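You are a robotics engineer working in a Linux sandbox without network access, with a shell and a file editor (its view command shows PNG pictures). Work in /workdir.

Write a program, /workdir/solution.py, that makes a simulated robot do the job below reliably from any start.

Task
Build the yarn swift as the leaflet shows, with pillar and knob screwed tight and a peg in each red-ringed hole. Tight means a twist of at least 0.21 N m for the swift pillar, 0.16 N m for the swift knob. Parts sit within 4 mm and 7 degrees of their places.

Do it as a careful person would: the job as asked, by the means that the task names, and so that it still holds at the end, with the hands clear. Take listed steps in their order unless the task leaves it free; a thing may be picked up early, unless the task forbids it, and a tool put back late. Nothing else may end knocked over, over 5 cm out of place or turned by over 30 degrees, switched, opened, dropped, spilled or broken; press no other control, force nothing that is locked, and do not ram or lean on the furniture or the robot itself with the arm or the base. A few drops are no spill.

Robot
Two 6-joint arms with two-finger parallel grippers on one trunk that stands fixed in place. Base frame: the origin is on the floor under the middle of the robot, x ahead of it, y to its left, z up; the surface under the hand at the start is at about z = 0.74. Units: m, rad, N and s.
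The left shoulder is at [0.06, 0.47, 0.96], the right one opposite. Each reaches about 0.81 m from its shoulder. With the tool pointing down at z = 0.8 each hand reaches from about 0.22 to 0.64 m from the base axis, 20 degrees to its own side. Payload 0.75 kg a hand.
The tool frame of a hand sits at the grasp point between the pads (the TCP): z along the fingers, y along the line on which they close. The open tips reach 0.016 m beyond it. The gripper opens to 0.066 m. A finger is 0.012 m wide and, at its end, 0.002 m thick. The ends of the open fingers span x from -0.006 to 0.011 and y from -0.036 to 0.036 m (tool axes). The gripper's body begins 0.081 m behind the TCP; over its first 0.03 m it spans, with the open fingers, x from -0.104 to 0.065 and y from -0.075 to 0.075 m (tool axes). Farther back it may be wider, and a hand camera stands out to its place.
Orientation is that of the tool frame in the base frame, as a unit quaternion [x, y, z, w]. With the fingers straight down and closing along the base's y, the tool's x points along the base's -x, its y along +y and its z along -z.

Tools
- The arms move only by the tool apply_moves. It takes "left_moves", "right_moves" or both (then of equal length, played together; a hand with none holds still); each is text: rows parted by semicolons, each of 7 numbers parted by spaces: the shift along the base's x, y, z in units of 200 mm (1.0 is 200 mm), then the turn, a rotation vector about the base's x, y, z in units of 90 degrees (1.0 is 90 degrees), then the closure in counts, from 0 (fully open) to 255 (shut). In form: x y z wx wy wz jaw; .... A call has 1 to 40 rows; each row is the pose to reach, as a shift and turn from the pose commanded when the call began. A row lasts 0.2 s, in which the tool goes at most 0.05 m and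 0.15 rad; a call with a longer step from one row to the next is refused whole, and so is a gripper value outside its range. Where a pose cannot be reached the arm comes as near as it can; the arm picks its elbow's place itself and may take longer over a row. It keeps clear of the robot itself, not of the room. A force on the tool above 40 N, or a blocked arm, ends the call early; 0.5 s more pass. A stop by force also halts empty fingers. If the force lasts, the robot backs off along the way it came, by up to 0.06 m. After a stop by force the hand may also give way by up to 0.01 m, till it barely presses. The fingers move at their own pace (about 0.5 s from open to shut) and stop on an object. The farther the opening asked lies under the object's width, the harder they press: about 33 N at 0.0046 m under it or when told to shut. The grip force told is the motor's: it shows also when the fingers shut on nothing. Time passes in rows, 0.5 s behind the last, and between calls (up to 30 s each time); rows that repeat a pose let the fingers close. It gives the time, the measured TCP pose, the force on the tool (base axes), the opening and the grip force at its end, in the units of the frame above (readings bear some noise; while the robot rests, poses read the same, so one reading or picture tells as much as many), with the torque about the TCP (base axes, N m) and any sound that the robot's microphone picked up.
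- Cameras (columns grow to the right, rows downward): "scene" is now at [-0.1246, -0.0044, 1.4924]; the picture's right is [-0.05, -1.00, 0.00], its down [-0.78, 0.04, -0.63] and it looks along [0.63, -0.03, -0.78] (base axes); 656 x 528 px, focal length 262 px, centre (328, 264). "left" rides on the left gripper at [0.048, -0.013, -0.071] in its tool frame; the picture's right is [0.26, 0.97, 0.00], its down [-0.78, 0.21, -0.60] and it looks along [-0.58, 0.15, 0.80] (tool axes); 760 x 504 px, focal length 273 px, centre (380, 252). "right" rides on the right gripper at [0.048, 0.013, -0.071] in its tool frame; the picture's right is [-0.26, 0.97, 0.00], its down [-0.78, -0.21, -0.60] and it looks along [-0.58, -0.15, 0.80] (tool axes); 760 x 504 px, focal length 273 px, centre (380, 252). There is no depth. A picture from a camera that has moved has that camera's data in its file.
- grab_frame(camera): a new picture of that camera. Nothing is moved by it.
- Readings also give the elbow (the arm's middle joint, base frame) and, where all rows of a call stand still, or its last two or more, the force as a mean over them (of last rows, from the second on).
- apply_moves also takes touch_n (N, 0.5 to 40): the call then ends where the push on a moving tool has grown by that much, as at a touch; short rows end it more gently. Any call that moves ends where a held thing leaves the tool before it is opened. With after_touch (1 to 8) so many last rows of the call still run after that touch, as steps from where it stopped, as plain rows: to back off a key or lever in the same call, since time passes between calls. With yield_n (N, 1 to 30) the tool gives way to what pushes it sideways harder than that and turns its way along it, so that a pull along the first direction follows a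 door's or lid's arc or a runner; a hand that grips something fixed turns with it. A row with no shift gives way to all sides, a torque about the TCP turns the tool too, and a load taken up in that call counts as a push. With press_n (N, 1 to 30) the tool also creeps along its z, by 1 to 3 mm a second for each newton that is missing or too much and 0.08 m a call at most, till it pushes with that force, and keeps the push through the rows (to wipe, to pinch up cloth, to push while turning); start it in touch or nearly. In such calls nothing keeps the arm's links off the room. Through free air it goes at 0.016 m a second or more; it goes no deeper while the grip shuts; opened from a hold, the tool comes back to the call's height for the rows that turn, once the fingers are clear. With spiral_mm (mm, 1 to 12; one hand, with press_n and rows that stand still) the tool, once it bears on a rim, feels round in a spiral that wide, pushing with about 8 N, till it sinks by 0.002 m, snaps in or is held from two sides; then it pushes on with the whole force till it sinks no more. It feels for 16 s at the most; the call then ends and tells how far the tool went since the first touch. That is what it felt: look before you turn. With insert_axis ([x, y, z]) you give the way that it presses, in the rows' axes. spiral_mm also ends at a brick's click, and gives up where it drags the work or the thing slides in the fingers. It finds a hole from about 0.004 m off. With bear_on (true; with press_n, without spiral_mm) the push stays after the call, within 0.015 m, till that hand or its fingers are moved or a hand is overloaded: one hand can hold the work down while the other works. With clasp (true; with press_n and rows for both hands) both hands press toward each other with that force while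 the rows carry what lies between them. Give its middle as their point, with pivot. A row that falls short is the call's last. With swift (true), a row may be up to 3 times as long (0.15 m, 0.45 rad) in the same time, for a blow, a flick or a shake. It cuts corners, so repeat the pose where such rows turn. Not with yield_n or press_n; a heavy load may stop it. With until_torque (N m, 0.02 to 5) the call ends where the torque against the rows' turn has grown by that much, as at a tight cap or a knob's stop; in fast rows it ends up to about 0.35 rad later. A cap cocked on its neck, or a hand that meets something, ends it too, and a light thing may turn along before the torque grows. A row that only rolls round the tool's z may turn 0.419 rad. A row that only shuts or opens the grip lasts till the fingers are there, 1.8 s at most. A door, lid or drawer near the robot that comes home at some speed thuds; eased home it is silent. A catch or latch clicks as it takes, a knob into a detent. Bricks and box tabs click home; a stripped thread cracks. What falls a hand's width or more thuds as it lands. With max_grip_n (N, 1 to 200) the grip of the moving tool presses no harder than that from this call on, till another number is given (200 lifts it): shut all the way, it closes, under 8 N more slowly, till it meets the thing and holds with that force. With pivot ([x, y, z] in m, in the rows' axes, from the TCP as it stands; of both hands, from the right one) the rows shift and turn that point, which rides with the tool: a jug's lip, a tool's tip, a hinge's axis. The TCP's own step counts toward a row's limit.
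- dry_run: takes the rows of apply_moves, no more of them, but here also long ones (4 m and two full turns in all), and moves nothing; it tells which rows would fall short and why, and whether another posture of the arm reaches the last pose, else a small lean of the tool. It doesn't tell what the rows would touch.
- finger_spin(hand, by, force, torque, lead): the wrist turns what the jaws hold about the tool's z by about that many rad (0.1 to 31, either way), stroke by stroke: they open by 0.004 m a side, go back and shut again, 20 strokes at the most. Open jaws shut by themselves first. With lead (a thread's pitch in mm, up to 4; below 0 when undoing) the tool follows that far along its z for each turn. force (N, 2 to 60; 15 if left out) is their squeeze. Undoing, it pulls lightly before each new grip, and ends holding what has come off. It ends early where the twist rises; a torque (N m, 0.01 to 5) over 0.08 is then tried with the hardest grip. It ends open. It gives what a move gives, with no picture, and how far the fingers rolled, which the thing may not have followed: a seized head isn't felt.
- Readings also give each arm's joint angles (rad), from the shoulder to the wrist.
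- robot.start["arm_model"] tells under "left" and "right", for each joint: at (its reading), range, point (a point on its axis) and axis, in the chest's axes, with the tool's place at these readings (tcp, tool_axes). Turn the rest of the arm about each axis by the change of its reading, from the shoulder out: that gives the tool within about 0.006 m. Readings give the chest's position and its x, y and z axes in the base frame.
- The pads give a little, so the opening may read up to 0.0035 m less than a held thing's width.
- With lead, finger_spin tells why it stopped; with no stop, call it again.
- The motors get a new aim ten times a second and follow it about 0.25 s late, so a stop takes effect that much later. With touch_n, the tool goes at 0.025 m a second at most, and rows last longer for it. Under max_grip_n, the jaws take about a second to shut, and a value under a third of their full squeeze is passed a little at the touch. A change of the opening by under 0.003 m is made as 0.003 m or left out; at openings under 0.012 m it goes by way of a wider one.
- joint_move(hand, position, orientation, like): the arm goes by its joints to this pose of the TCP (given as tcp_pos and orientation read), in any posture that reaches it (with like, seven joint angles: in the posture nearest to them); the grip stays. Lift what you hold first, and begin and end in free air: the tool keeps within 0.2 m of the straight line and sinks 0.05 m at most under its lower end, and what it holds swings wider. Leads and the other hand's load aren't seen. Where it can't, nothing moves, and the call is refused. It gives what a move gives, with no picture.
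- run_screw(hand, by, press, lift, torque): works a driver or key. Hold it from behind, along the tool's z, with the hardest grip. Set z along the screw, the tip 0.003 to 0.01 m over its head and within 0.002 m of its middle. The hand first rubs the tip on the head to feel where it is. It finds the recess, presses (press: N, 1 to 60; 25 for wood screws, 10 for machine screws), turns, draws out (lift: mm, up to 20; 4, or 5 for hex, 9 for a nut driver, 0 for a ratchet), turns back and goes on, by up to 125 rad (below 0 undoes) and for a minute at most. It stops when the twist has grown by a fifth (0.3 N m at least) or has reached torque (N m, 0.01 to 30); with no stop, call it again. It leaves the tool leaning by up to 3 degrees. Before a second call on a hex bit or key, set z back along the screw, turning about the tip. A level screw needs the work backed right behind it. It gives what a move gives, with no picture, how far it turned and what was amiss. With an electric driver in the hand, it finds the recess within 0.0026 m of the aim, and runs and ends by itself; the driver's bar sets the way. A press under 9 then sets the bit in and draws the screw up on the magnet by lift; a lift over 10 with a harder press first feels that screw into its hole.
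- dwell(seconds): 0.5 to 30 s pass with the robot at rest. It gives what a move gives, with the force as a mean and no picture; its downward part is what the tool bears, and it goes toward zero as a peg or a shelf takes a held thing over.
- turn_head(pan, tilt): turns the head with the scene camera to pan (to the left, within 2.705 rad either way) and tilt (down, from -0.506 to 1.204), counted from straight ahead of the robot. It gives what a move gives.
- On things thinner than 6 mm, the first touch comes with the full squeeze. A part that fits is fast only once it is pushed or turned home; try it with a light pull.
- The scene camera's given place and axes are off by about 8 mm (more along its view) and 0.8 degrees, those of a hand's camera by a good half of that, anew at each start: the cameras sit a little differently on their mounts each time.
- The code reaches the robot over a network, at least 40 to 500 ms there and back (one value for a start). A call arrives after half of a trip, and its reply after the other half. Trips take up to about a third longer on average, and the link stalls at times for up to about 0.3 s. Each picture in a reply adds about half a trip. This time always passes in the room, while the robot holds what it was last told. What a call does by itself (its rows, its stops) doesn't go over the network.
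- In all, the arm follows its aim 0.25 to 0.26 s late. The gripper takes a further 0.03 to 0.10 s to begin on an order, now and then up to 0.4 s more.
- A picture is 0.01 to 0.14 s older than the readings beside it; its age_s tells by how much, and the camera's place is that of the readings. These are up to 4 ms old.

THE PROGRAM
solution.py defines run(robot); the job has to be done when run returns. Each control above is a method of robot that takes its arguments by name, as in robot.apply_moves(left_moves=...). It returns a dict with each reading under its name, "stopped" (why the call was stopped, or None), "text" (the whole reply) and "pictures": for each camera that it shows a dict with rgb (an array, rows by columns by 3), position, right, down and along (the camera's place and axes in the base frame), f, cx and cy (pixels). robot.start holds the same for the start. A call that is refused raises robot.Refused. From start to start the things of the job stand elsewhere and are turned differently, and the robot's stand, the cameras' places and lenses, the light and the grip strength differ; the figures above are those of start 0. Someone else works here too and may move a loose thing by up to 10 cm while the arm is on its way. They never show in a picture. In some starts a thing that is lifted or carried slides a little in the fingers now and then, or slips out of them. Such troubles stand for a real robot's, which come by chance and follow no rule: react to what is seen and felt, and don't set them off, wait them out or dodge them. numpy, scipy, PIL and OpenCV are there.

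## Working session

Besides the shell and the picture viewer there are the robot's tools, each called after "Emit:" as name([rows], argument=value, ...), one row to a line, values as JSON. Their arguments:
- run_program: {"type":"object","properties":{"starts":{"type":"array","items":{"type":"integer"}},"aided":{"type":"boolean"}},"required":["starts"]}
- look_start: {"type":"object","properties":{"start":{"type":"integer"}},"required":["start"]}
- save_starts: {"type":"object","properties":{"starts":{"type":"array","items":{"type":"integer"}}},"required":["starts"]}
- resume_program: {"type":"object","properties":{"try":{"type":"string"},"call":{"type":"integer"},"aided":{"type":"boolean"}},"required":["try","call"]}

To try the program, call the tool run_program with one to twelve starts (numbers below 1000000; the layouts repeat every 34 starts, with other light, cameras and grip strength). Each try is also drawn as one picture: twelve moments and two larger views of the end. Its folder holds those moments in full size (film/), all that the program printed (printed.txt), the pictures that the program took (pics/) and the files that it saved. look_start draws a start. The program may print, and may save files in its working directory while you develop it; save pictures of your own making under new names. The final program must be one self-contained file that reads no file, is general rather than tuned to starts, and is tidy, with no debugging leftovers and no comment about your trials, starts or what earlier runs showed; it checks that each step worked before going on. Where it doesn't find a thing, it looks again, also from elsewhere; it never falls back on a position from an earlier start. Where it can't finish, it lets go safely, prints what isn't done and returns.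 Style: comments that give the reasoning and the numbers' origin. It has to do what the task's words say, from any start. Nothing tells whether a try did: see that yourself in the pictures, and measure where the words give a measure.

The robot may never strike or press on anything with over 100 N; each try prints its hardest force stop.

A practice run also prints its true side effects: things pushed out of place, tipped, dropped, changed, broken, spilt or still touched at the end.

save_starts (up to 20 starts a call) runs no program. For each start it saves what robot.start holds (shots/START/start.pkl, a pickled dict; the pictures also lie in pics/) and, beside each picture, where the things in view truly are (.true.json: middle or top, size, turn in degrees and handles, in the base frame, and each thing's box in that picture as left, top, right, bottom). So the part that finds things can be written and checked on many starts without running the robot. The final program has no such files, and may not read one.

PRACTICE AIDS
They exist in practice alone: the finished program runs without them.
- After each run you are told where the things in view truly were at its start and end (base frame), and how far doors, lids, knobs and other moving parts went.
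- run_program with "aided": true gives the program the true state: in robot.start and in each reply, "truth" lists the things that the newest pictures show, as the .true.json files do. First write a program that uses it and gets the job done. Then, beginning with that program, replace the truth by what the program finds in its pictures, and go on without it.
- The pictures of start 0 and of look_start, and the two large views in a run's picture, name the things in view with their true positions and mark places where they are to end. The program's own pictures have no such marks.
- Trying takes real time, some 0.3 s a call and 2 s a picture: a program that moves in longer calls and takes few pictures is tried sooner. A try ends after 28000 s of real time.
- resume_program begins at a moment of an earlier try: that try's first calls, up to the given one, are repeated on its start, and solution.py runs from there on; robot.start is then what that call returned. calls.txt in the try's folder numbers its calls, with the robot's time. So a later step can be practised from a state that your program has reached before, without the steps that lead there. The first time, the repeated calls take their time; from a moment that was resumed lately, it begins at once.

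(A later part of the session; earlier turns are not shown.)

View /workdir/runs/037_start62/film.png

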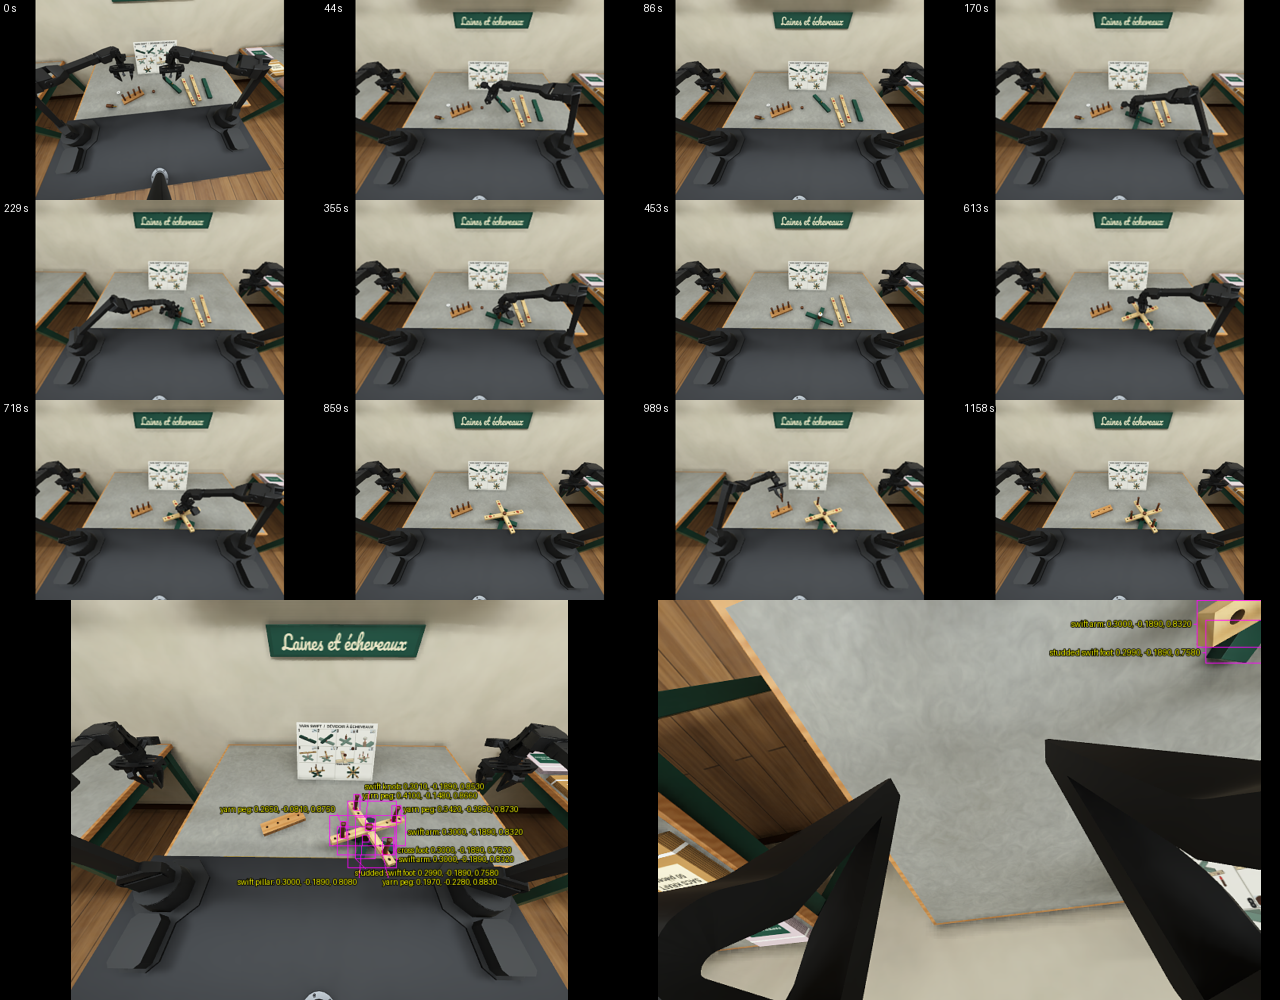

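```bash
cd /workdir; ls; wc -l src/*; ls runs | tail -30; ps aux | grep python | head
```

```text
dev
pics
runs
shots
solution.py
src
src_bak1
src_bak2
start0
  141 src/10_geometry.py
  171 src/20_shapes.py
  393 src/30_vision.py
  203 src/40_arm.py
  110 src/45_parts.py
  152 src/50_cell.py
  150 src/60_plan.py
   99 src/65_find.py
   77 src/70_skills.py
  135 src/75_fit.py
  262 src/80_build.py
 1893 total
033_start6
034_start36
034_start40
034_start42
034_start54
035_start42
036_start35
036_start37
036_start39
036_start41
036_start43
036_start44
036_start47
036_start50
036_start56
036_start59
036_start70
036_start88
037_start104
037_start45
037_start46
037_start48
037_start49
037_start51
037_start52
037_start53
037_start61
037_start62
037_start71
037_start93
agent    12695  0.0  0.0   4320  2676 ?        S    16:13   0:00 grep python
```

```bash
cd /workdir; cat src/80_build.py
```

```text
# ---------------------------------------------------------------- the job

class Porter(Fitter):
    """Gets parts to where they are wanted, by way of other places if one grip or one hand is not enough."""

    def __init__(self, robot):
        super().__init__(robot)
        # As the leaflet's view from above shows, the arms lie midway between the feet.
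        self.seats = {self.cross: seat(self.foot, 0, 0, 90, 23), self.pillar: seat(self.foot, 0, 22, 0, 12, 5),
                      self.ring: seat(self.pillar, 0, 50, 0, 39.5), self.lower: seat(self.pillar, 0, 59, 45, 30.5),
                      self.upper: seat(self.lower, 0, 0, 90, 21.5), self.knob: seat(self.pillar, 0, 78, 0, 12, 6)}
        self.holes = [seat(bar, along, 2.2, 0, 15.8) for bar in (self.lower, self.upper) for along in (-114, 114)]
        self.site = None

    def vacant(self, seats):
        return [seat for seat in seats if all(seat.height(peg) > SEATED for peg in self.pegs)]

    def spots(self, thing, rests):
        """Places where the thing can be set down for a while, each with a cost.

        They lie well within the table's edges and 3 cm from all else, most of them where both hands reach."""
        places = zip(self.random.uniform(0.27, 0.66, 2000), self.random.normal(0, 0.25, 2000), self.random.uniform(0, 7, 2000))
        poses = np.array([pose((x, y, TABLE), Z * yaw) @ rests[k % len(rests)] for k, (x, y, yaw) in enumerate(places)])
        points = moved(poses, thing.balls[:, :3])
        free = (gaps_to(self.obstacles(thing), points, thing.balls[:, 3]) > 0.03) & (inside(self.table, points).min(1) > 0.04)
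        if thing in self.pegs:  # a peg that is laid down may roll
            seats = self.vacant(self.sockets + self.holes * (self.knob.parent is self.pillar))
            return [(seat, 4 * seat.failures) for seat in seats] + [(Seat(self.room, T), 3) for T in poses[free]]
        return [(Seat(self.room, T), 0) for T in poses[free]]

    def set_down(self, arm, spot):
        return self.put_down(arm, spot.place) if spot.base is self.room else self.insert(arm, spot)

    def costs_at(self, thing, T):
        return hold_costs(self.arms, thing, T @ thing.spins, self.obstacles(thing))

    def fetch(self, thing, last):
        """Gets the thing into a hand and a grip whose cost at the goal is low."""
        for _ in range(4):
            arm, hold, spot = plan_carry(self.arms, thing, last, self.obstacles(thing), self.spots(thing, thing.rests)[:120])
            self.take(arm, thing, hold)
            if spot is None:
                return arm
            self.set_down(arm, spot)
        raise Trouble(f"the {thing.name} could not be got into a fitting grip")

    def carry(self, thing, seat):
        self.make_room(thing)
        self.set_down(self.fetch(thing, self.costs_at(thing, seat.pose())), seat)

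    def sidings(self, thing, rests, shunned=()):
        """Spots that are clear of where the swift is built and of the shunned things; near ones cost less."""
        points = [self.site[:3, 3]] * (thing is not self.foot) + [other.middle() for other in shunned]
        return [(spot, extra + 2 * norm(spot.pose()[:3, 3] - thing.middle())) for spot, extra in self.spots(thing, rests)[:400]
                if all(norm((moved(spot.pose(), thing.balls[:, :3]) - point)[:, :2], axis=1).min() > 0.16 + 0.03 * thing.round
                       for point in points)]

    def put_away(self, arm, *shunned):
        """Gets rid of the held thing. If it has slid too far in the fingers to be set down squarely, it is lowered as it is."""
        thing = arm.held
        hold, obstacles = Grip(inv(thing.local()), arm.width, 0), self.obstacles(thing)
        lowest = min(moved(thing.pose(), thing.balls[:, :3])[:, 2].min(), arm.pose()[2, 3] - 0.016)
        as_held = pose(-np.r_[thing.pose()[:2, 3], lowest]) @ thing.pose()
        for rests in (thing.rests, [as_held]):
            costs = {spot: extra + hold_cost(arm, hold, raised(spot.pose(), LEEWAY) @ thing.spins, obstacles)
                     for spot, extra in self.sidings(thing, rests, shunned)}
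            if np.isfinite(list(costs.values())).any():
                return self.set_down(arm, min(costs, key=costs.get))
        raise Trouble(f"there is no place to put down the {thing.name}")

    def clear_away(self, thing, *shunned):
        costs = [extra + self.costs_at(thing, spot.pose()) for spot, extra in self.sidings(thing, thing.rests, shunned)[:40]]
        self.put_away(self.fetch(thing, np.min(costs or np.zeros((1, 2, len(thing.grips))), 0)), *shunned)

    def make_room(self, thing):
        """Clears away the fewest loose parts that keep the hands from a thing, such as pegs that stand in front of it."""
        def cost(group):
            return 3 * len(group) + hold_costs(self.arms, thing, thing.pose() @ thing.approaches, self.obstacles(thing, *group)).min()

        if cost(()) > 5:
            loose = [other for other in self.things if other is not thing and other.grips and other.known()
                     and other.parent in (self.room, self.block) and not self.riders(other)]
            loose = sorted(loose, key=lambda other: other.shape.distance(moved(inv(other.pose()), thing.middle())))[:4]
            for other in min((group for count in range(5) for group in itertools.combinations(loose, count)), key=cost):
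                self.clear_away(other, thing)


class Builder(Porter):
    """The leaflet's steps. Each goes on from whatever state it finds, so that it can be tried again."""

    def on_foot(self, seat):
        return seat.place if seat.base is self.foot else self.on_foot(self.seats[seat.base]) @ seat.place

    def in_the_way(self, thing, sites):
        """For each site of the swift, whether a loose part lies where the feet go. The knob has to stay clear of the arms too."""
        feet = np.vstack([self.foot.balls[:, :3], moved(self.seats[self.cross].place, self.cross.balls[:, :3])])
        gaps = gaps_to([(thing.shape, thing.pose())], moved(sites, feet), np.zeros(len(feet)))
        return (gaps < 0.025) | (thing is self.knob) & (norm(sites[:, :2, 3] - thing.middle()[:2], axis=1) < 0.18)

    def choose_site(self):
        """The pose of the studded foot for which the whole job costs least. It may be the one that it has."""
        trials = np.random.default_rng(0).uniform((0.28, -0.3, 0), (0.6, 0.3, np.pi), (6000, 3))
        sites = np.array([self.foot.pose()] + [pose((x, y, TABLE), Z * yaw) for x, y, yaw in trials])
        hubs = sites[:, :3, 3]
        # The arms sweep 0.16 m about the hub, the hand needs some more beside the pegs, and the feet are 0.12 m long.
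        from_pegs = np.min([norm(hubs - socket.pose()[:3, 3], axis=1) for socket in self.sockets], 0)
        cost = 20 * ramp(from_pegs, 0.19, 0.16) + ramp(from_pegs, 0.26, 0.19)
        cost += 20 * ramp(inside(self.table, hubs), 0.125, 0.085) + ramp(inside(self.table, hubs), 0.2, 0.1)
        if self.leaflet.known():
            cost += 20 * ramp(LEAFLET.distance(moved(inv(self.leaflet.pose()), hubs + 0.09 * Z)), 0.18, 0.14)
        # To screw, a hand has to stand upright over the hub, which it can do up to 0.59 m from its shoulder.
        reach = np.array([norm((hubs - shoulder(arm.side))[:, :2], axis=1) for arm in self.arms])
        cost += 20 * ramp(reach.min(0), 0.565, 0.595) + 1.5 * sum(self.in_the_way(thing, sites) for thing in self.seats)
        # The sites that look best so far are put to the full planner.
        chosen = np.r_[0, 1 + np.argsort((cost + 6 * ramp(reach.max(0), 0.6, 0.85))[1:])[:50]]
        fixed = self.obstacles(self.foot, *self.seats)
        first = {thing: hold_costs(self.arms, thing, thing.pose() @ thing.approaches, []) for thing in self.things if thing.grips}

        def last(thing, T):
            return hold_costs(self.arms, thing, T @ thing.spins, fixed)

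        def effort(k):
            total = cost[k] + (k and 1.5 + carry_cost(first[self.foot], last(self.foot, sites[k])))
            total += sum(carry_cost(first[thing], last(thing, sites[k] @ self.on_foot(seat))) for thing, seat in self.seats.items())
            ends = [last(self.pegs[0], sites[k] @ self.on_foot(hole)) for hole in self.holes]
            return total + pair_off([first[peg] for peg in self.pegs], ends)[0] / 2

        return sites[min(chosen, key=effort)]

    def off_site(self):
        return self.site is None or norm(step_between(self.site, self.foot.pose()) / spread(15, 6)) > 1

    def cross_feet(self):
        """Makes room where the hands can work, lays the studded foot there and the cross foot over it."""
        if self.cross.parent is not self.foot:
            if self.off_site():
                self.site = self.choose_site()
            for thing in self.seats:
                if self.in_the_way(thing, self.site[None])[0]:
                    self.clear_away(thing)
            if self.off_site():
                self.carry(self.foot, Seat(self.room, self.site))
        self.slip_on(self.cross)

    def slip_on(self, thing, seat=None):
        seat = seat or self.seats[thing]
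        if seat.height(thing) > seat.thread + SEATED:
            self.carry(thing, seat)
        if seat.height(thing) > seat.thread + SEATED:
            raise Trouble(f"the {thing.name} is not down in its place")

    def screw_on(self, thing, level, torque):
        """Either hand may set the part on its thread, however it holds it. The hand that can stand upright there screws."""
        self.slip_on(thing)
        tools = thing.pose() @ thing.spins @ tool_pose(level * Z)
        postures = {arm: best_posture(arm, tools, SCREW_OPENING, self.obstacles(thing), 0.03) for arm in self.arms}
        arm = min(postures, key=lambda arm: postures[arm][0])
        if postures[arm][1] is None:
            raise Trouble(f"no hand can get at the {thing.name} from above")
        self.hover(arm, postures[arm][1], 0.03)
        self.screw_home(arm, thing, self.seats[thing], level, torque)

    def plant_pegs(self):
        """The holes that are hardest to reach come first, as a peg that stands is in the way of a leaning hand."""
        while holes := self.vacant(self.holes):
            pegs = [peg for peg in self.pegs if all(hole.height(peg) > SEATED for hole in self.holes)]
            first = [self.costs_at(peg, peg.pose()) for peg in pegs]
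            last = [self.costs_at(pegs[0], hole.pose()) for hole in holes]
            order = pair_off(first, last)[1]

            def urgency(k):
                arm = self.arms[first[k].min(1).argmin()]
                return (np.isfinite(first[k]).any(), pegs[k].parent is not self.block,
                        norm(holes[order[k]].pose()[:3, 3] - shoulder(arm.side)))

            k = max(range(len(pegs)), key=urgency)
            self.slip_on(pegs[k], holes[order[k]])

    def turn_arms(self):
        """The arms spin freely and may have been turned along. They are led back by a peg, or by an end."""
        for _ in range(6):
            self.find(self.lower)
            lying_at = heading(self.belief.relative(self.lower, self.foot)[0][:3, 0])
            turn = np.clip(wrapped(45 * DEG - lying_at, np.pi), -0.35, 0.35)
            if abs(turn) < 3 * DEG:
                return

            def swung(T, share):
                return self.pillar.pose() @ turned(Z, share * turn) @ inv(self.pillar.pose()) @ T

            handles = [(peg, hold) for peg in self.pegs if peg.root() is self.foot for hold in peg.grips]
            handles += [(bar, grip((110, 0, 7), TIP, lean, 30)) for bar in (self.lower, self.upper) for lean in (0, -25, 25)]
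            costs = {(arm, thing, hold): hold_cost(arm, hold, thing.pose() @ thing.spins, self.obstacles(thing))
                     + hold_cost(arm, hold, swung(thing.pose(), 1) @ thing.spins, []) for arm in self.arms for thing, hold in handles}
            arm, thing, hold = min(costs, key=costs.get)
            if not np.isfinite(costs[arm, thing, hold]):
                break
            self.clasp(arm, thing, hold)
            arm.follow(arm.angles_for([swung(arm.pose(), share) for share in np.linspace(0.1, 1, 10)]), learn=False)
            self.lower.rest = self.lower.rest @ turned(Z, turn)
            self.shaken(self.seats[self.lower], 2)
            self.let_go(arm)
        raise Trouble("the arms cannot be turned to their angle")

    def free_hands(self):
        """After trouble: what is still held is set down, and what has slipped out is marked as lost."""
        for arm in self.arms:
            arm.note(self.robot.dwell(seconds=0.5))
            if arm.held and arm.width < 2 * MM:
                arm.held.lose(self.room)
                arm.held = None
            if not arm.held and arm.closure == 255 and arm.width > 3 * MM:
                arm.grip(arm.opening)
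            if arm.pose()[2, 3] < TABLE + 0.18:
                arm.slide(raised(arm.pose(), 0.06), learn=False)
            if arm.held:
                arm.hold.cost += 0.5  # another grip may do better
                self.put_away(arm)

    def steps(self):
        return [("the feet crossed", self.cross_feet),
                ("the pillar screwed tight", lambda: self.screw_on(self.pillar, 0.055, 0.21)),
                ("the ring put on", lambda: self.slip_on(self.ring)),
                ("the lower arm put on", lambda: self.slip_on(self.lower)),
                ("the upper arm put on", lambda: self.slip_on(self.upper)),
                ("the knob screwed tight", lambda: self.screw_on(self.knob, 0.0195, 0.16)),
                ("the arms set to their angle", self.turn_arms),
                ("the pegs put in", self.plant_pegs),
                ("the arms' angle checked", self.turn_arms)]

    def attempt(self, step):
        """True if the step came off in one of several tries, each from a fresh look at the table."""
        for again in range(8):
            try:
                if again:
                    self.free_hands()
                if again % 4 == 3:
                    self.start_afresh()
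                self.take_stock()
                step()
                return True
            except Trouble as trouble:
                print(f"Trouble: {trouble}.")
        return False

    def withdraw(self):
        for _ in range(4):
            try:
                self.free_hands()
                return self.park(*self.arms)
            except Trouble as trouble:
                print(f"Trouble: {trouble}.")


def run(robot):
    robot.turn_head(pan=0.0, tilt=0.85)
    builder = Builder(robot)
    steps = builder.steps()
    while steps and builder.attempt(steps[0][1]):
        print(f"Done: {steps.pop(0)[0]}.")
    builder.withdraw()
    print("Not done: " + ", ".join(name for name, _ in steps) + "." if steps else "The yarn swift is built.")
```

```bash
cd /workdir; cat src/10_geometry.py src/45_parts.py src/60_plan.py
```

```text
import functools
import itertools
from dataclasses import dataclass

import cv2
import numpy as np
from scipy.spatial import ConvexHull
from scipy.spatial.transform import Rotation

MM, DEG = 1e-3, np.pi / 180
X, Y, Z = np.eye(3)
TABLE = 0.74  # height of the table top, from the task
inv, norm = np.linalg.inv, np.linalg.norm


class Trouble(Exception):
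    """A step did not come off; the text says what was seen."""


# ---------------------------------------------------------------- poses
# A pose is a 4 x 4 matrix; a twist is a small shift followed by a rotation vector.

def pose(place=(0, 0, 0), turn=(0, 0, 0)):
    T = np.eye(4)
    T[:3, :3] = cv2.Rodrigues(np.array(turn, float))[0]
    T[:3, 3] = place
    return T


def turned(axis, angle):
    return pose(turn=axis * angle)


def raised(T, height):
    return pose(Z * height) @ T


def nudge(twist):
    return pose(twist[:3], twist[3:])


def twist_of(T):
    return np.r_[T[:3, 3], Rotation.from_matrix(T[:3, :3]).as_rotvec()]


def step_between(A, B):
    """Shift and turn from A to B along the base's axes, as apply_moves counts them."""
    return np.r_[B[:3, 3] - A[:3, 3], twist_of(B @ inv(A))[3:]]


def moved(T, points):
    return points @ np.swapaxes(T[..., :3, :3], -1, -2) + (T[:3, 3] if T.ndim == 2 else T[:, None, :3, 3])


def adjoint(T):
    """Takes a twist in T's own axes to one about the origin of the axes that T is given in."""
    A = np.zeros((6, 6))
    A[:3, :3] = A[3:, 3:] = T[:3, :3]
    A[:3, 3:] = np.cross(T[:3, 3], T[:3, :3].T).T
    return A


def unit(v):
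    return v / (norm(v, axis=-1, keepdims=True) + 1e-12)


def ramp(value, zero, one):
    return np.clip((value - zero) / (one - zero), 0, 1)


def spread(shift, turn):
    """Six standard deviations from millimetres and degrees, one for all axes or one for each."""
    return np.r_[np.ones(3) * shift * MM, np.ones(3) * turn * DEG]


def heading(direction):
    return np.arctan2(direction[1], direction[0])


def wrapped(angle, period=2 * np.pi):
    return (angle + period / 2) % period - period / 2


# ---------------------------------------------------------------- the arms' geometry
# Lengths and ranges are those of robot.start["arm_model"]. Six of the seven listed joints move:
# base, shoulder, elbow, forearm roll, wrist pitch and tool roll. The right arm's side is +1.

UPPER_ARM, FOREARM, HAND_LENGTH, CRANK = 0.3058, 0.300, 0.200, 0.1965


def shoulder(side):
    return np.array([0.06, -0.47 * side, 0.96])


def forward(side, q):
    """The tool's pose at the joint angles q, and each joint's twist about the base's origin."""
    T, twists = pose(shoulder(side)), []
    for axis, angle, length in ((side * Z, q[0], 0), (Y, q[1] + CRANK, UPPER_ARM), (Y, q[2] - CRANK, FOREARM),
                                (side * Z, q[3], 0), (Y, q[4], HAND_LENGTH), (side * Z, q[5], 0)):
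        twists.append(np.r_[T[:3, 3], T[:3, :3] @ axis])
        T = T @ turned(axis, angle) @ pose(Z * length)
    points, axes = np.split(np.array(twists), 2, axis=1)
    return T, np.c_[np.cross(points, axes), axes].T


def linkage(side, q):
    """The tool's poses and the elbow's places for a stack of joint angles."""
    upper, fore = (Rotation.from_euler("ZY", np.c_[side * q[:, 0], pitch]) for pitch in (q[:, 1] + CRANK, q[:, 1] + q[:, 2]))
    hand = fore * Rotation.from_euler("ZYZ", q[:, 3:] * [side, 1, side])
    elbow = shoulder(side) + upper.apply(UPPER_ARM * Z)
    T = np.tile(np.eye(4), (len(q), 1, 1))
    T[:, :3, :3], T[:, :3, 3] = hand.as_matrix(), elbow + fore.apply(FOREARM * Z) + hand.apply(HAND_LENGTH * Z)
    return T, elbow


def backward(side, T):
    """Both sets of joint angles, wrist up and wrist down, for a stack of tool poses.

    Out of reach, the elbow comes out straight."""
    wrist = T[:, :3, 3] - HAND_LENGTH * T[:, :3, 2] - shoulder(side)
    span = norm(wrist, axis=1)
    bend = np.arccos(np.clip((span ** 2 - UPPER_ARM ** 2 - FOREARM ** 2) / (2 * UPPER_ARM * FOREARM), -1, 1))
    lean = np.arccos(wrist[:, 2] / span) - np.arctan2(FOREARM * np.sin(bend), UPPER_ARM + FOREARM * np.cos(bend))
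    yaw = np.arctan2(wrist[:, 1], wrist[:, 0])
    R = np.swapaxes(Rotation.from_euler("ZY", np.c_[yaw, lean + bend]).as_matrix(), 1, 2) @ T[:, :3, :3]
    return np.array([np.c_[side * yaw, lean - CRANK, bend + CRANK, side * np.arctan2(flip * R[:, 1, 2], flip * R[:, 0, 2]),
                           flip * np.arccos(np.clip(R[:, 2, 2], -1, 1)),
                           side * np.arctan2(flip * R[:, 2, 1], -flip * R[:, 2, 0])] for flip in (1, -1)])


def near_angles(side, T, like):
    """The joint angles for each of the poses that are nearest to `like`, without a turn of the roll joints."""
    apart = wrapped(backward(side, T) - like)
    return like + apart[abs(apart).sum(2).argmin(0), np.arange(len(T))]


def tool_pose(place, yaw=0.0, lean=0.0):
    """Fingers down, leaning toward `yaw` by `lean`; the hand's camera is on the side away from `yaw`."""
    return pose(place, Z * yaw) @ turned(Y, np.pi - lean)


# ---------------------------------------------------------------- the parts and how they can be held

TIP = np.array([3.4, 0, 14.7])  # the middle of a finger's end, in the tool's axes (mm)


@dataclass(eq=False)
class Grip:
    tool: np.ndarray  # the tool's pose in the part's axes
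    width: float
    cost: float


def grip(point, in_tool, lean, width, cost=0.0):
    """The grip that has a point of the part at a given place between the fingers (mm, degrees)."""
    return Grip(tool_pose(np.array(point) * MM, 0, lean * DEG) @ pose(-np.array(in_tool) * MM), width * MM, cost)


def bar_grips(width):
    """Beside the notch, so that the fingers clear the bar that crosses there. Leaning gives a longer reach."""
    return [grip((along, 0, 7), TIP, lean, width, cost)
            for along, lean, cost in ((31, 0, 0), (-33, 0, 0.2), (31, -25, 0.5), (-33, 20, 0.4), (-33, 40, 0.8))]


def flat_grips(width, height, leans):
    """For a low round part, with the fingers' lower corners at the given height."""
    return [grip((0, 0, height + abs(5 * np.sin(lean * DEG))), TIP * [lean != 0, 1, 1], lean, width, abs(lean) / 50)
            for lean in leans]


def lying(height, tilt):
    return pose(Z * height * MM) @ turned(Y, tilt * DEG)


class Thing(Frame):
    """A part with its weight (N), its grips, the poses it can rest in, and the turns that leave it looking alike."""

    def __init__(self, room, name, shape, symmetry, weight=0.0, grips=(), rests=(np.eye(4),)):
        super().__init__(room, np.eye(4), np.ones(6))
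        self.name, self.shape, self.balls, self.weight, self.grips = name, shape, shape.balls(), weight, grips
        self.rests, self.round = rests, symmetry > 2
        self.spins = self.approaches = np.array([turned(Z, k * 2 * np.pi / symmetry) for k in range(symmetry)])
        if symmetry == 2:
            # A bar that lies across the way, just out of reach, can be taken aslant. It rolls square as the fingers shut.
            slants = [pose(Z * 9 * MM, X * angle * DEG) @ pose(-Z * 7 * MM) for angle in (-16, -9, 9, 16)]
            self.approaches = np.vstack([self.spins] + [slant @ self.spins for slant in slants])
        self.found = False  # it has been seen, and has not been missed since
        self.sure = False  # a hand's camera has seen it there, and nothing has spoken against that since

    def middle(self):
        return moved(self.pose(), self.shape.centre)

    def root(self):
        """The thing itself, or the one at the bottom of those that it is built onto."""
        return self.parent.root() if isinstance(self.parent, Thing) else self

    def known(self):
        return self.root().found

    def lose(self, room):
        self.put(room, self.pose(), np.ones(6))
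        self.found = self.sure = False


@dataclass(eq=False)
class Seat:
    """A part's pose in the axes of the base that takes it, and how far above that the two begin to engage."""

    base: object
    place: np.ndarray
    entry: float = 0.0
    thread: float = 0.0  # a part that is screwed on rests this high till it is turned
    failures: int = 0

    def pose(self):
        return self.base.pose() @ self.place

    def height(self, thing):
        """How far above its place the thing sits; infinite if it is not on this seat at all."""
        apart = thing.local()[:3, 3] - self.place[:3, 3]
        return apart[2] if thing.parent is self.base and norm(apart[:2]) < 0.01 else np.inf


def seat(base, along, height, turn, entry, thread=0):
    return Seat(base, pose(np.array([along, 0, height]) * MM, Z * turn * DEG), entry * MM, thread * MM)


def make_things(room):
    # The pillar lies on its side. A grip at 45 degrees or so to its axis can hold it both lying and standing.
    pillar_grips = [grip((0, 0, 27), (0, 0, 9), 0, 30, 0.2)] + [
        grip((0, 0, 24), (3, 0, 8), lean, 30, cost)
        for lean, cost in ((25, 0.2), (42, 0.3), (55, 0.3), (-42, 0.5), (90, 0), (-90, 0), (-65, 0.3), (-115, 0.4), (-132, 0.7))]
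    # Lying far away and across the way, it can only be taken by its two faces, beside the rod.
    pillar_grips += [Grip(pose(Z * 25 * MM, X * sign * np.pi / 2) @ pose(-(TIP + 6.5 * Z) * MM), 50 * MM, 1.5) for sign in (-1, 1)]
    # The same goes for the studded foot, which can then be taken by its stud.
    stud_grips = [Grip(turned(Z, np.pi / 2) @ grip((0, 0, 22), TIP, lean, 6).tool, 6 * MM, 2) for lean in (25, 45)]
    peg_grips = [grip((0, 0, 48), (3, 0, depth), lean, 16, cost) for lean, depth, cost in
                 ((10, 8, 0.1), (25, 8, 0), (40, 8, 0), (55, 10, 0.2), (-40, 8, 0.3), (-55, 10, 0.4), (-90, 9, 0))]
    # Large things come first, so that they are accounted for when small ones of a like colour are sought.
    return [Thing(room, "leaflet", LEAFLET, 1),
            Thing(room, "studded foot", STUDDED_FOOT, 2, 1.1, bar_grips(36) + stud_grips),
            Thing(room, "cross foot", CROSS_FOOT, 2, 1.1, bar_grips(36)),
            Thing(room, "lower arm", LOWER_BAR, 2, 1.0, bar_grips(30)),
            Thing(room, "upper arm", UPPER_BAR, 2, 1.0, bar_grips(30)),
            Thing(room, "peg block", BLOCK, 2),
            Thing(room, "pillar", PILLAR, 24, 0.35, pillar_grips, [lying(15, 88.8), np.eye(4)]),
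            Thing(room, "knob", KNOB, 24, 0.1, flat_grips(28, 5, (0, 20, 35, 50))),
            Thing(room, "bearing ring", RING, 24, 0.1, flat_grips(34, 2, (0, 20, 35, 50))),
            *(Thing(room, f"peg {number}", PEG, 24, 0.1, peg_grips, [lying(7.7, 89.2)]) for number in (1, 2, 3, 4))]


# ---------------------------------------------------------------- planning moves

SPARE = 0.016  # the fingers open by this much more than a part is wide
ROOM = 0.03  # kept free around a travelling hand: joint_move sags by up to 16 mm and cuts corners
FAR = 0.04  # gaps are measured up to this size


def gaps_to(obstacles, points, radii):
    """For each row of balls, the smallest gap between them and the obstacles."""
    gaps = np.full(len(points), FAR)
    lows = points[..., 2] - radii
    for shape, T in obstacles:
        corners = moved(T, np.vstack(shape.corners))
        rows, balls = np.nonzero(lows < corners[:, 2].max() + FAR)
        near = norm(points[rows, balls] - moved(T, shape.centre), axis=1) < shape.radius + radii[balls] + FAR
        rows, balls = rows[near], balls[near]
        np.minimum.at(gaps, rows, shape.distance(moved(inv(T), points[rows, balls])) - radii[balls])
    return gaps


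def clearance(arm, q, opening, obstacles, load=np.zeros((0, 4))):
    """For each posture, the smallest gap that hand, forearm and load (balls in the tool's axes) leave."""
    T, elbow = linkage(arm.side, q)
    balls = np.vstack([hand_balls(arm.side, opening), load])
    wrist = moved(T, -HAND_LENGTH * Z[None])
    points = np.concatenate([moved(T, balls[:, :3]), wrist + np.c_[[0.2, 0.4, 0.6]] * (elbow[:, None] - wrist)], 1)
    radii = np.r_[balls[:, 3], [0.045] * 3]
    # The fingers' ends may come down to the table. The robot keeps its hands 47 mm from the edge of its platform
    # and 125 mm from the arm's column, as dry_run tells.
    table = points[..., 2] - radii - TABLE
    table += 6 * MM * ((radii == 0) & (table > 0))
    platform = np.hypot(np.maximum(points[..., 0] - 0.18, 0), np.maximum(points[..., 2] - 0.76, 0)) - radii - 0.048
    column = norm(points[:, :-3, :2] - shoulder(arm.side)[:2], axis=2) - radii[:-3] - 0.125
    return np.min([gaps_to(obstacles, points, radii), table.min(1), platform.min(1), column.min(1)], 0)


def best_posture(arm, tools, opening, obstacles, lift=0.06):
    """The cost of the best of the tool poses, and its joint angles; the hand comes straight down onto it."""
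    q = backward(arm.side, tools).reshape(-1, 6)
    tools = np.tile(tools, (2, 1, 1))
    # A nearly straight elbow leaves no room for corrections, and fingers that close aslant roll a lying part away.
    slant = abs(tools[:, 2, 1])
    cost = (arm.strain(q) + abs(q[:, 3:]) @ [0.2, 0, 0.05] + 0.8 * (q[:, 4] < 0) + ramp(q[:, 2] - CRANK, 0.8, 0.25) ** 2
            + np.where(slant < 0.3, 8 * slant, np.inf))
    q, tools, cost = (values[np.isfinite(cost)] for values in (q, tools, cost))
    if not len(q):
        return np.inf, None
    path = np.array([q] + [near_angles(arm.side, raised(tools, share * lift), q) for share in (0.4, 1)])
    gap = clearance(arm, path.reshape(-1, 6), opening, obstacles).reshape(3, -1).min(0)
    cost += arm.strain(path[1:]).max(0) + np.where(gap > 1.5 * MM, 4 * MM / np.maximum(gap, MM), np.inf)
    return cost.min(), q[cost.argmin()]


def viewing_posture(arm, thing, place, obstacles):
    """Joint angles from which the hand's camera sees a place beyond the fingers.

    A long thing is best seen aslant, so that its side shows, and lying across the picture."""
    choices = [np.arange(12) * 30 * DEG]
    if thing.known() and not thing.round:
        choices.insert(0, heading(thing.pose()[:3, 1]) + np.array([-30, 0, 30, 150, 180, 210]) * DEG)
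    for yaws, lean in itertools.product(choices, np.array([20, 35, 0, 50]) * DEG):
        tools = np.array([tool_pose(place, yaw, lean) @ pose(-0.17 * Z) for yaw in yaws])
        cost, q = best_posture(arm, tools, FULL_OPENING, obstacles, 0.02)
        if cost < 1.5:
            return q
    return None


def hold_cost(arm, hold, poses, obstacles):
    """The cost of a grip at the best of several poses of the part, which are alike to the eye."""
    return hold.cost + best_posture(arm, poses @ hold.tool, hold.width + SPARE, obstacles)[0]


def hold_costs(arms, thing, poses, obstacles):
    """The same by arm and by grip."""
    return np.array([[hold_cost(arm, hold, poses, obstacles) for hold in thing.grips] for arm in arms])


def carry_cost(first, last):
    """The cost of a carry from those at both its ends: in one grip, with a new grip, or by both hands in turn."""
    first, last = np.minimum(first, 20), np.minimum(last, 20)
    return min((first + last).min(), (first.min(1) + last.min(1)).min() + 2, first.min() + last.min() + 5)


def pair_off(first, last):
    """The cheapest way to share out parts that are alike among goals: its cost, and the goal of each part."""
    costs = np.array([[carry_cost(start, end) for end in last] for start in first])
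    return min((costs[range(len(first)), order].sum(), order) for order in itertools.permutations(range(len(last))))


def clear_above(arm, q, obstacles, load):
    """The lowest posture straight above this one that has room all round, or else the one with the most room."""
    T = forward(arm.side, q)[0]
    options = near_angles(arm.side, np.array([raised(T, height) for height in np.arange(1, 8) * 0.012]), q)
    options = np.vstack([q, options[np.isfinite(arm.strain(options))]])
    return options[np.minimum(clearance(arm, options, arm.width, obstacles, load), ROOM).round(3).argmax()]


def free_route(arm, goal, obstacles, load):
    """Joint angles to pass through on the way to the goal: as few as keep hand and load clear of everything."""
    start = arm.angles()

    def vias(q):
        T = forward(arm.side, q)[0]
        inward = unit((shoulder(arm.side) - T[:3, 3]) * [1, 1, 0])
        poses = np.array([pose(pull * inward + max(0, height - T[2, 3]) * Z) @ T
                          for height in (0.88, 0.92, 0.96, 1.01, 1.06) for pull in (0, 0.05, 0.11)])
        options = near_angles(arm.side, poses, q)
        return [[]] + [[via] for via in options[np.isfinite(arm.strain(options))] if norm(via - q) > 0.05]

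    def sampled(corners):
        return np.vstack([np.linspace(a, b, 2 + int(abs(b - a).max() / 0.04)) for a, b in zip(corners, corners[1:])])

    ends = clearance(arm, np.array([start, goal]), arm.width, obstacles, load)
    routes = [np.array([start, *first, *last, goal]) for first in vias(start) for last in vias(goal)]
    best, widest = None, -np.inf
    for route in sorted(routes, key=lambda r: norm(np.diff(r[:, :3], axis=0), axis=1).sum() + 0.1 * len(r)):
        path = sampled(route)
        # Where an end is cramped, the gap is to grow from what it is there.
        from_ends = norm(path[:, None] - route[[0, -1]], axis=2)
        wanted = np.minimum(ROOM, (ends + 0.1 * from_ends).min(1)) - 2 * MM
        spare = (clearance(arm, path, arm.width, obstacles, load) - wanted).min()
        if spare > widest:
            best, widest = route, spare
        if spare > 0:
            break
    if widest < -0.015:
        raise Trouble(f"there is no clear way for the {arm.name} arm")
    return best[1:]


def plan_carry(arms, thing, last, obstacles, spots):
    """The first stage of the cheapest way to bring a thing to its goal, setting it down twice at most.

    last has the cost of each arm and grip at the goal. Gives the arm, the grip and the spot, if any."""
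    holds = list(itertools.product(arms, thing.grips))
    first, last = hold_costs(arms, thing, thing.pose() @ thing.approaches, obstacles).ravel(), last.ravel()
    best = ((first + last).min(), holds[(first + last).argmin()], None)
    if best[0] > 5 and spots:
        costs = np.array([extra + hold_costs(arms, thing, spot.pose() @ thing.spins, obstacles).ravel() for spot, extra in spots])
        there, onward = first + costs, (costs + last).min(1)
        onward = np.minimum(onward, (costs + (costs + onward[:, None]).min(0)).min(1) + 3)
        total = there + onward[:, None] + 3
        spot, pair = np.unravel_index(total.argmin(), total.shape)
        best = min(best, (total.min(), holds[pair], spots[spot][0]), key=lambda option: option[0])
    if not np.isfinite(best[0]):
        raise Trouble(f"no hand can take the {thing.name} where it has to go")
    return *best[1], best[2]
```

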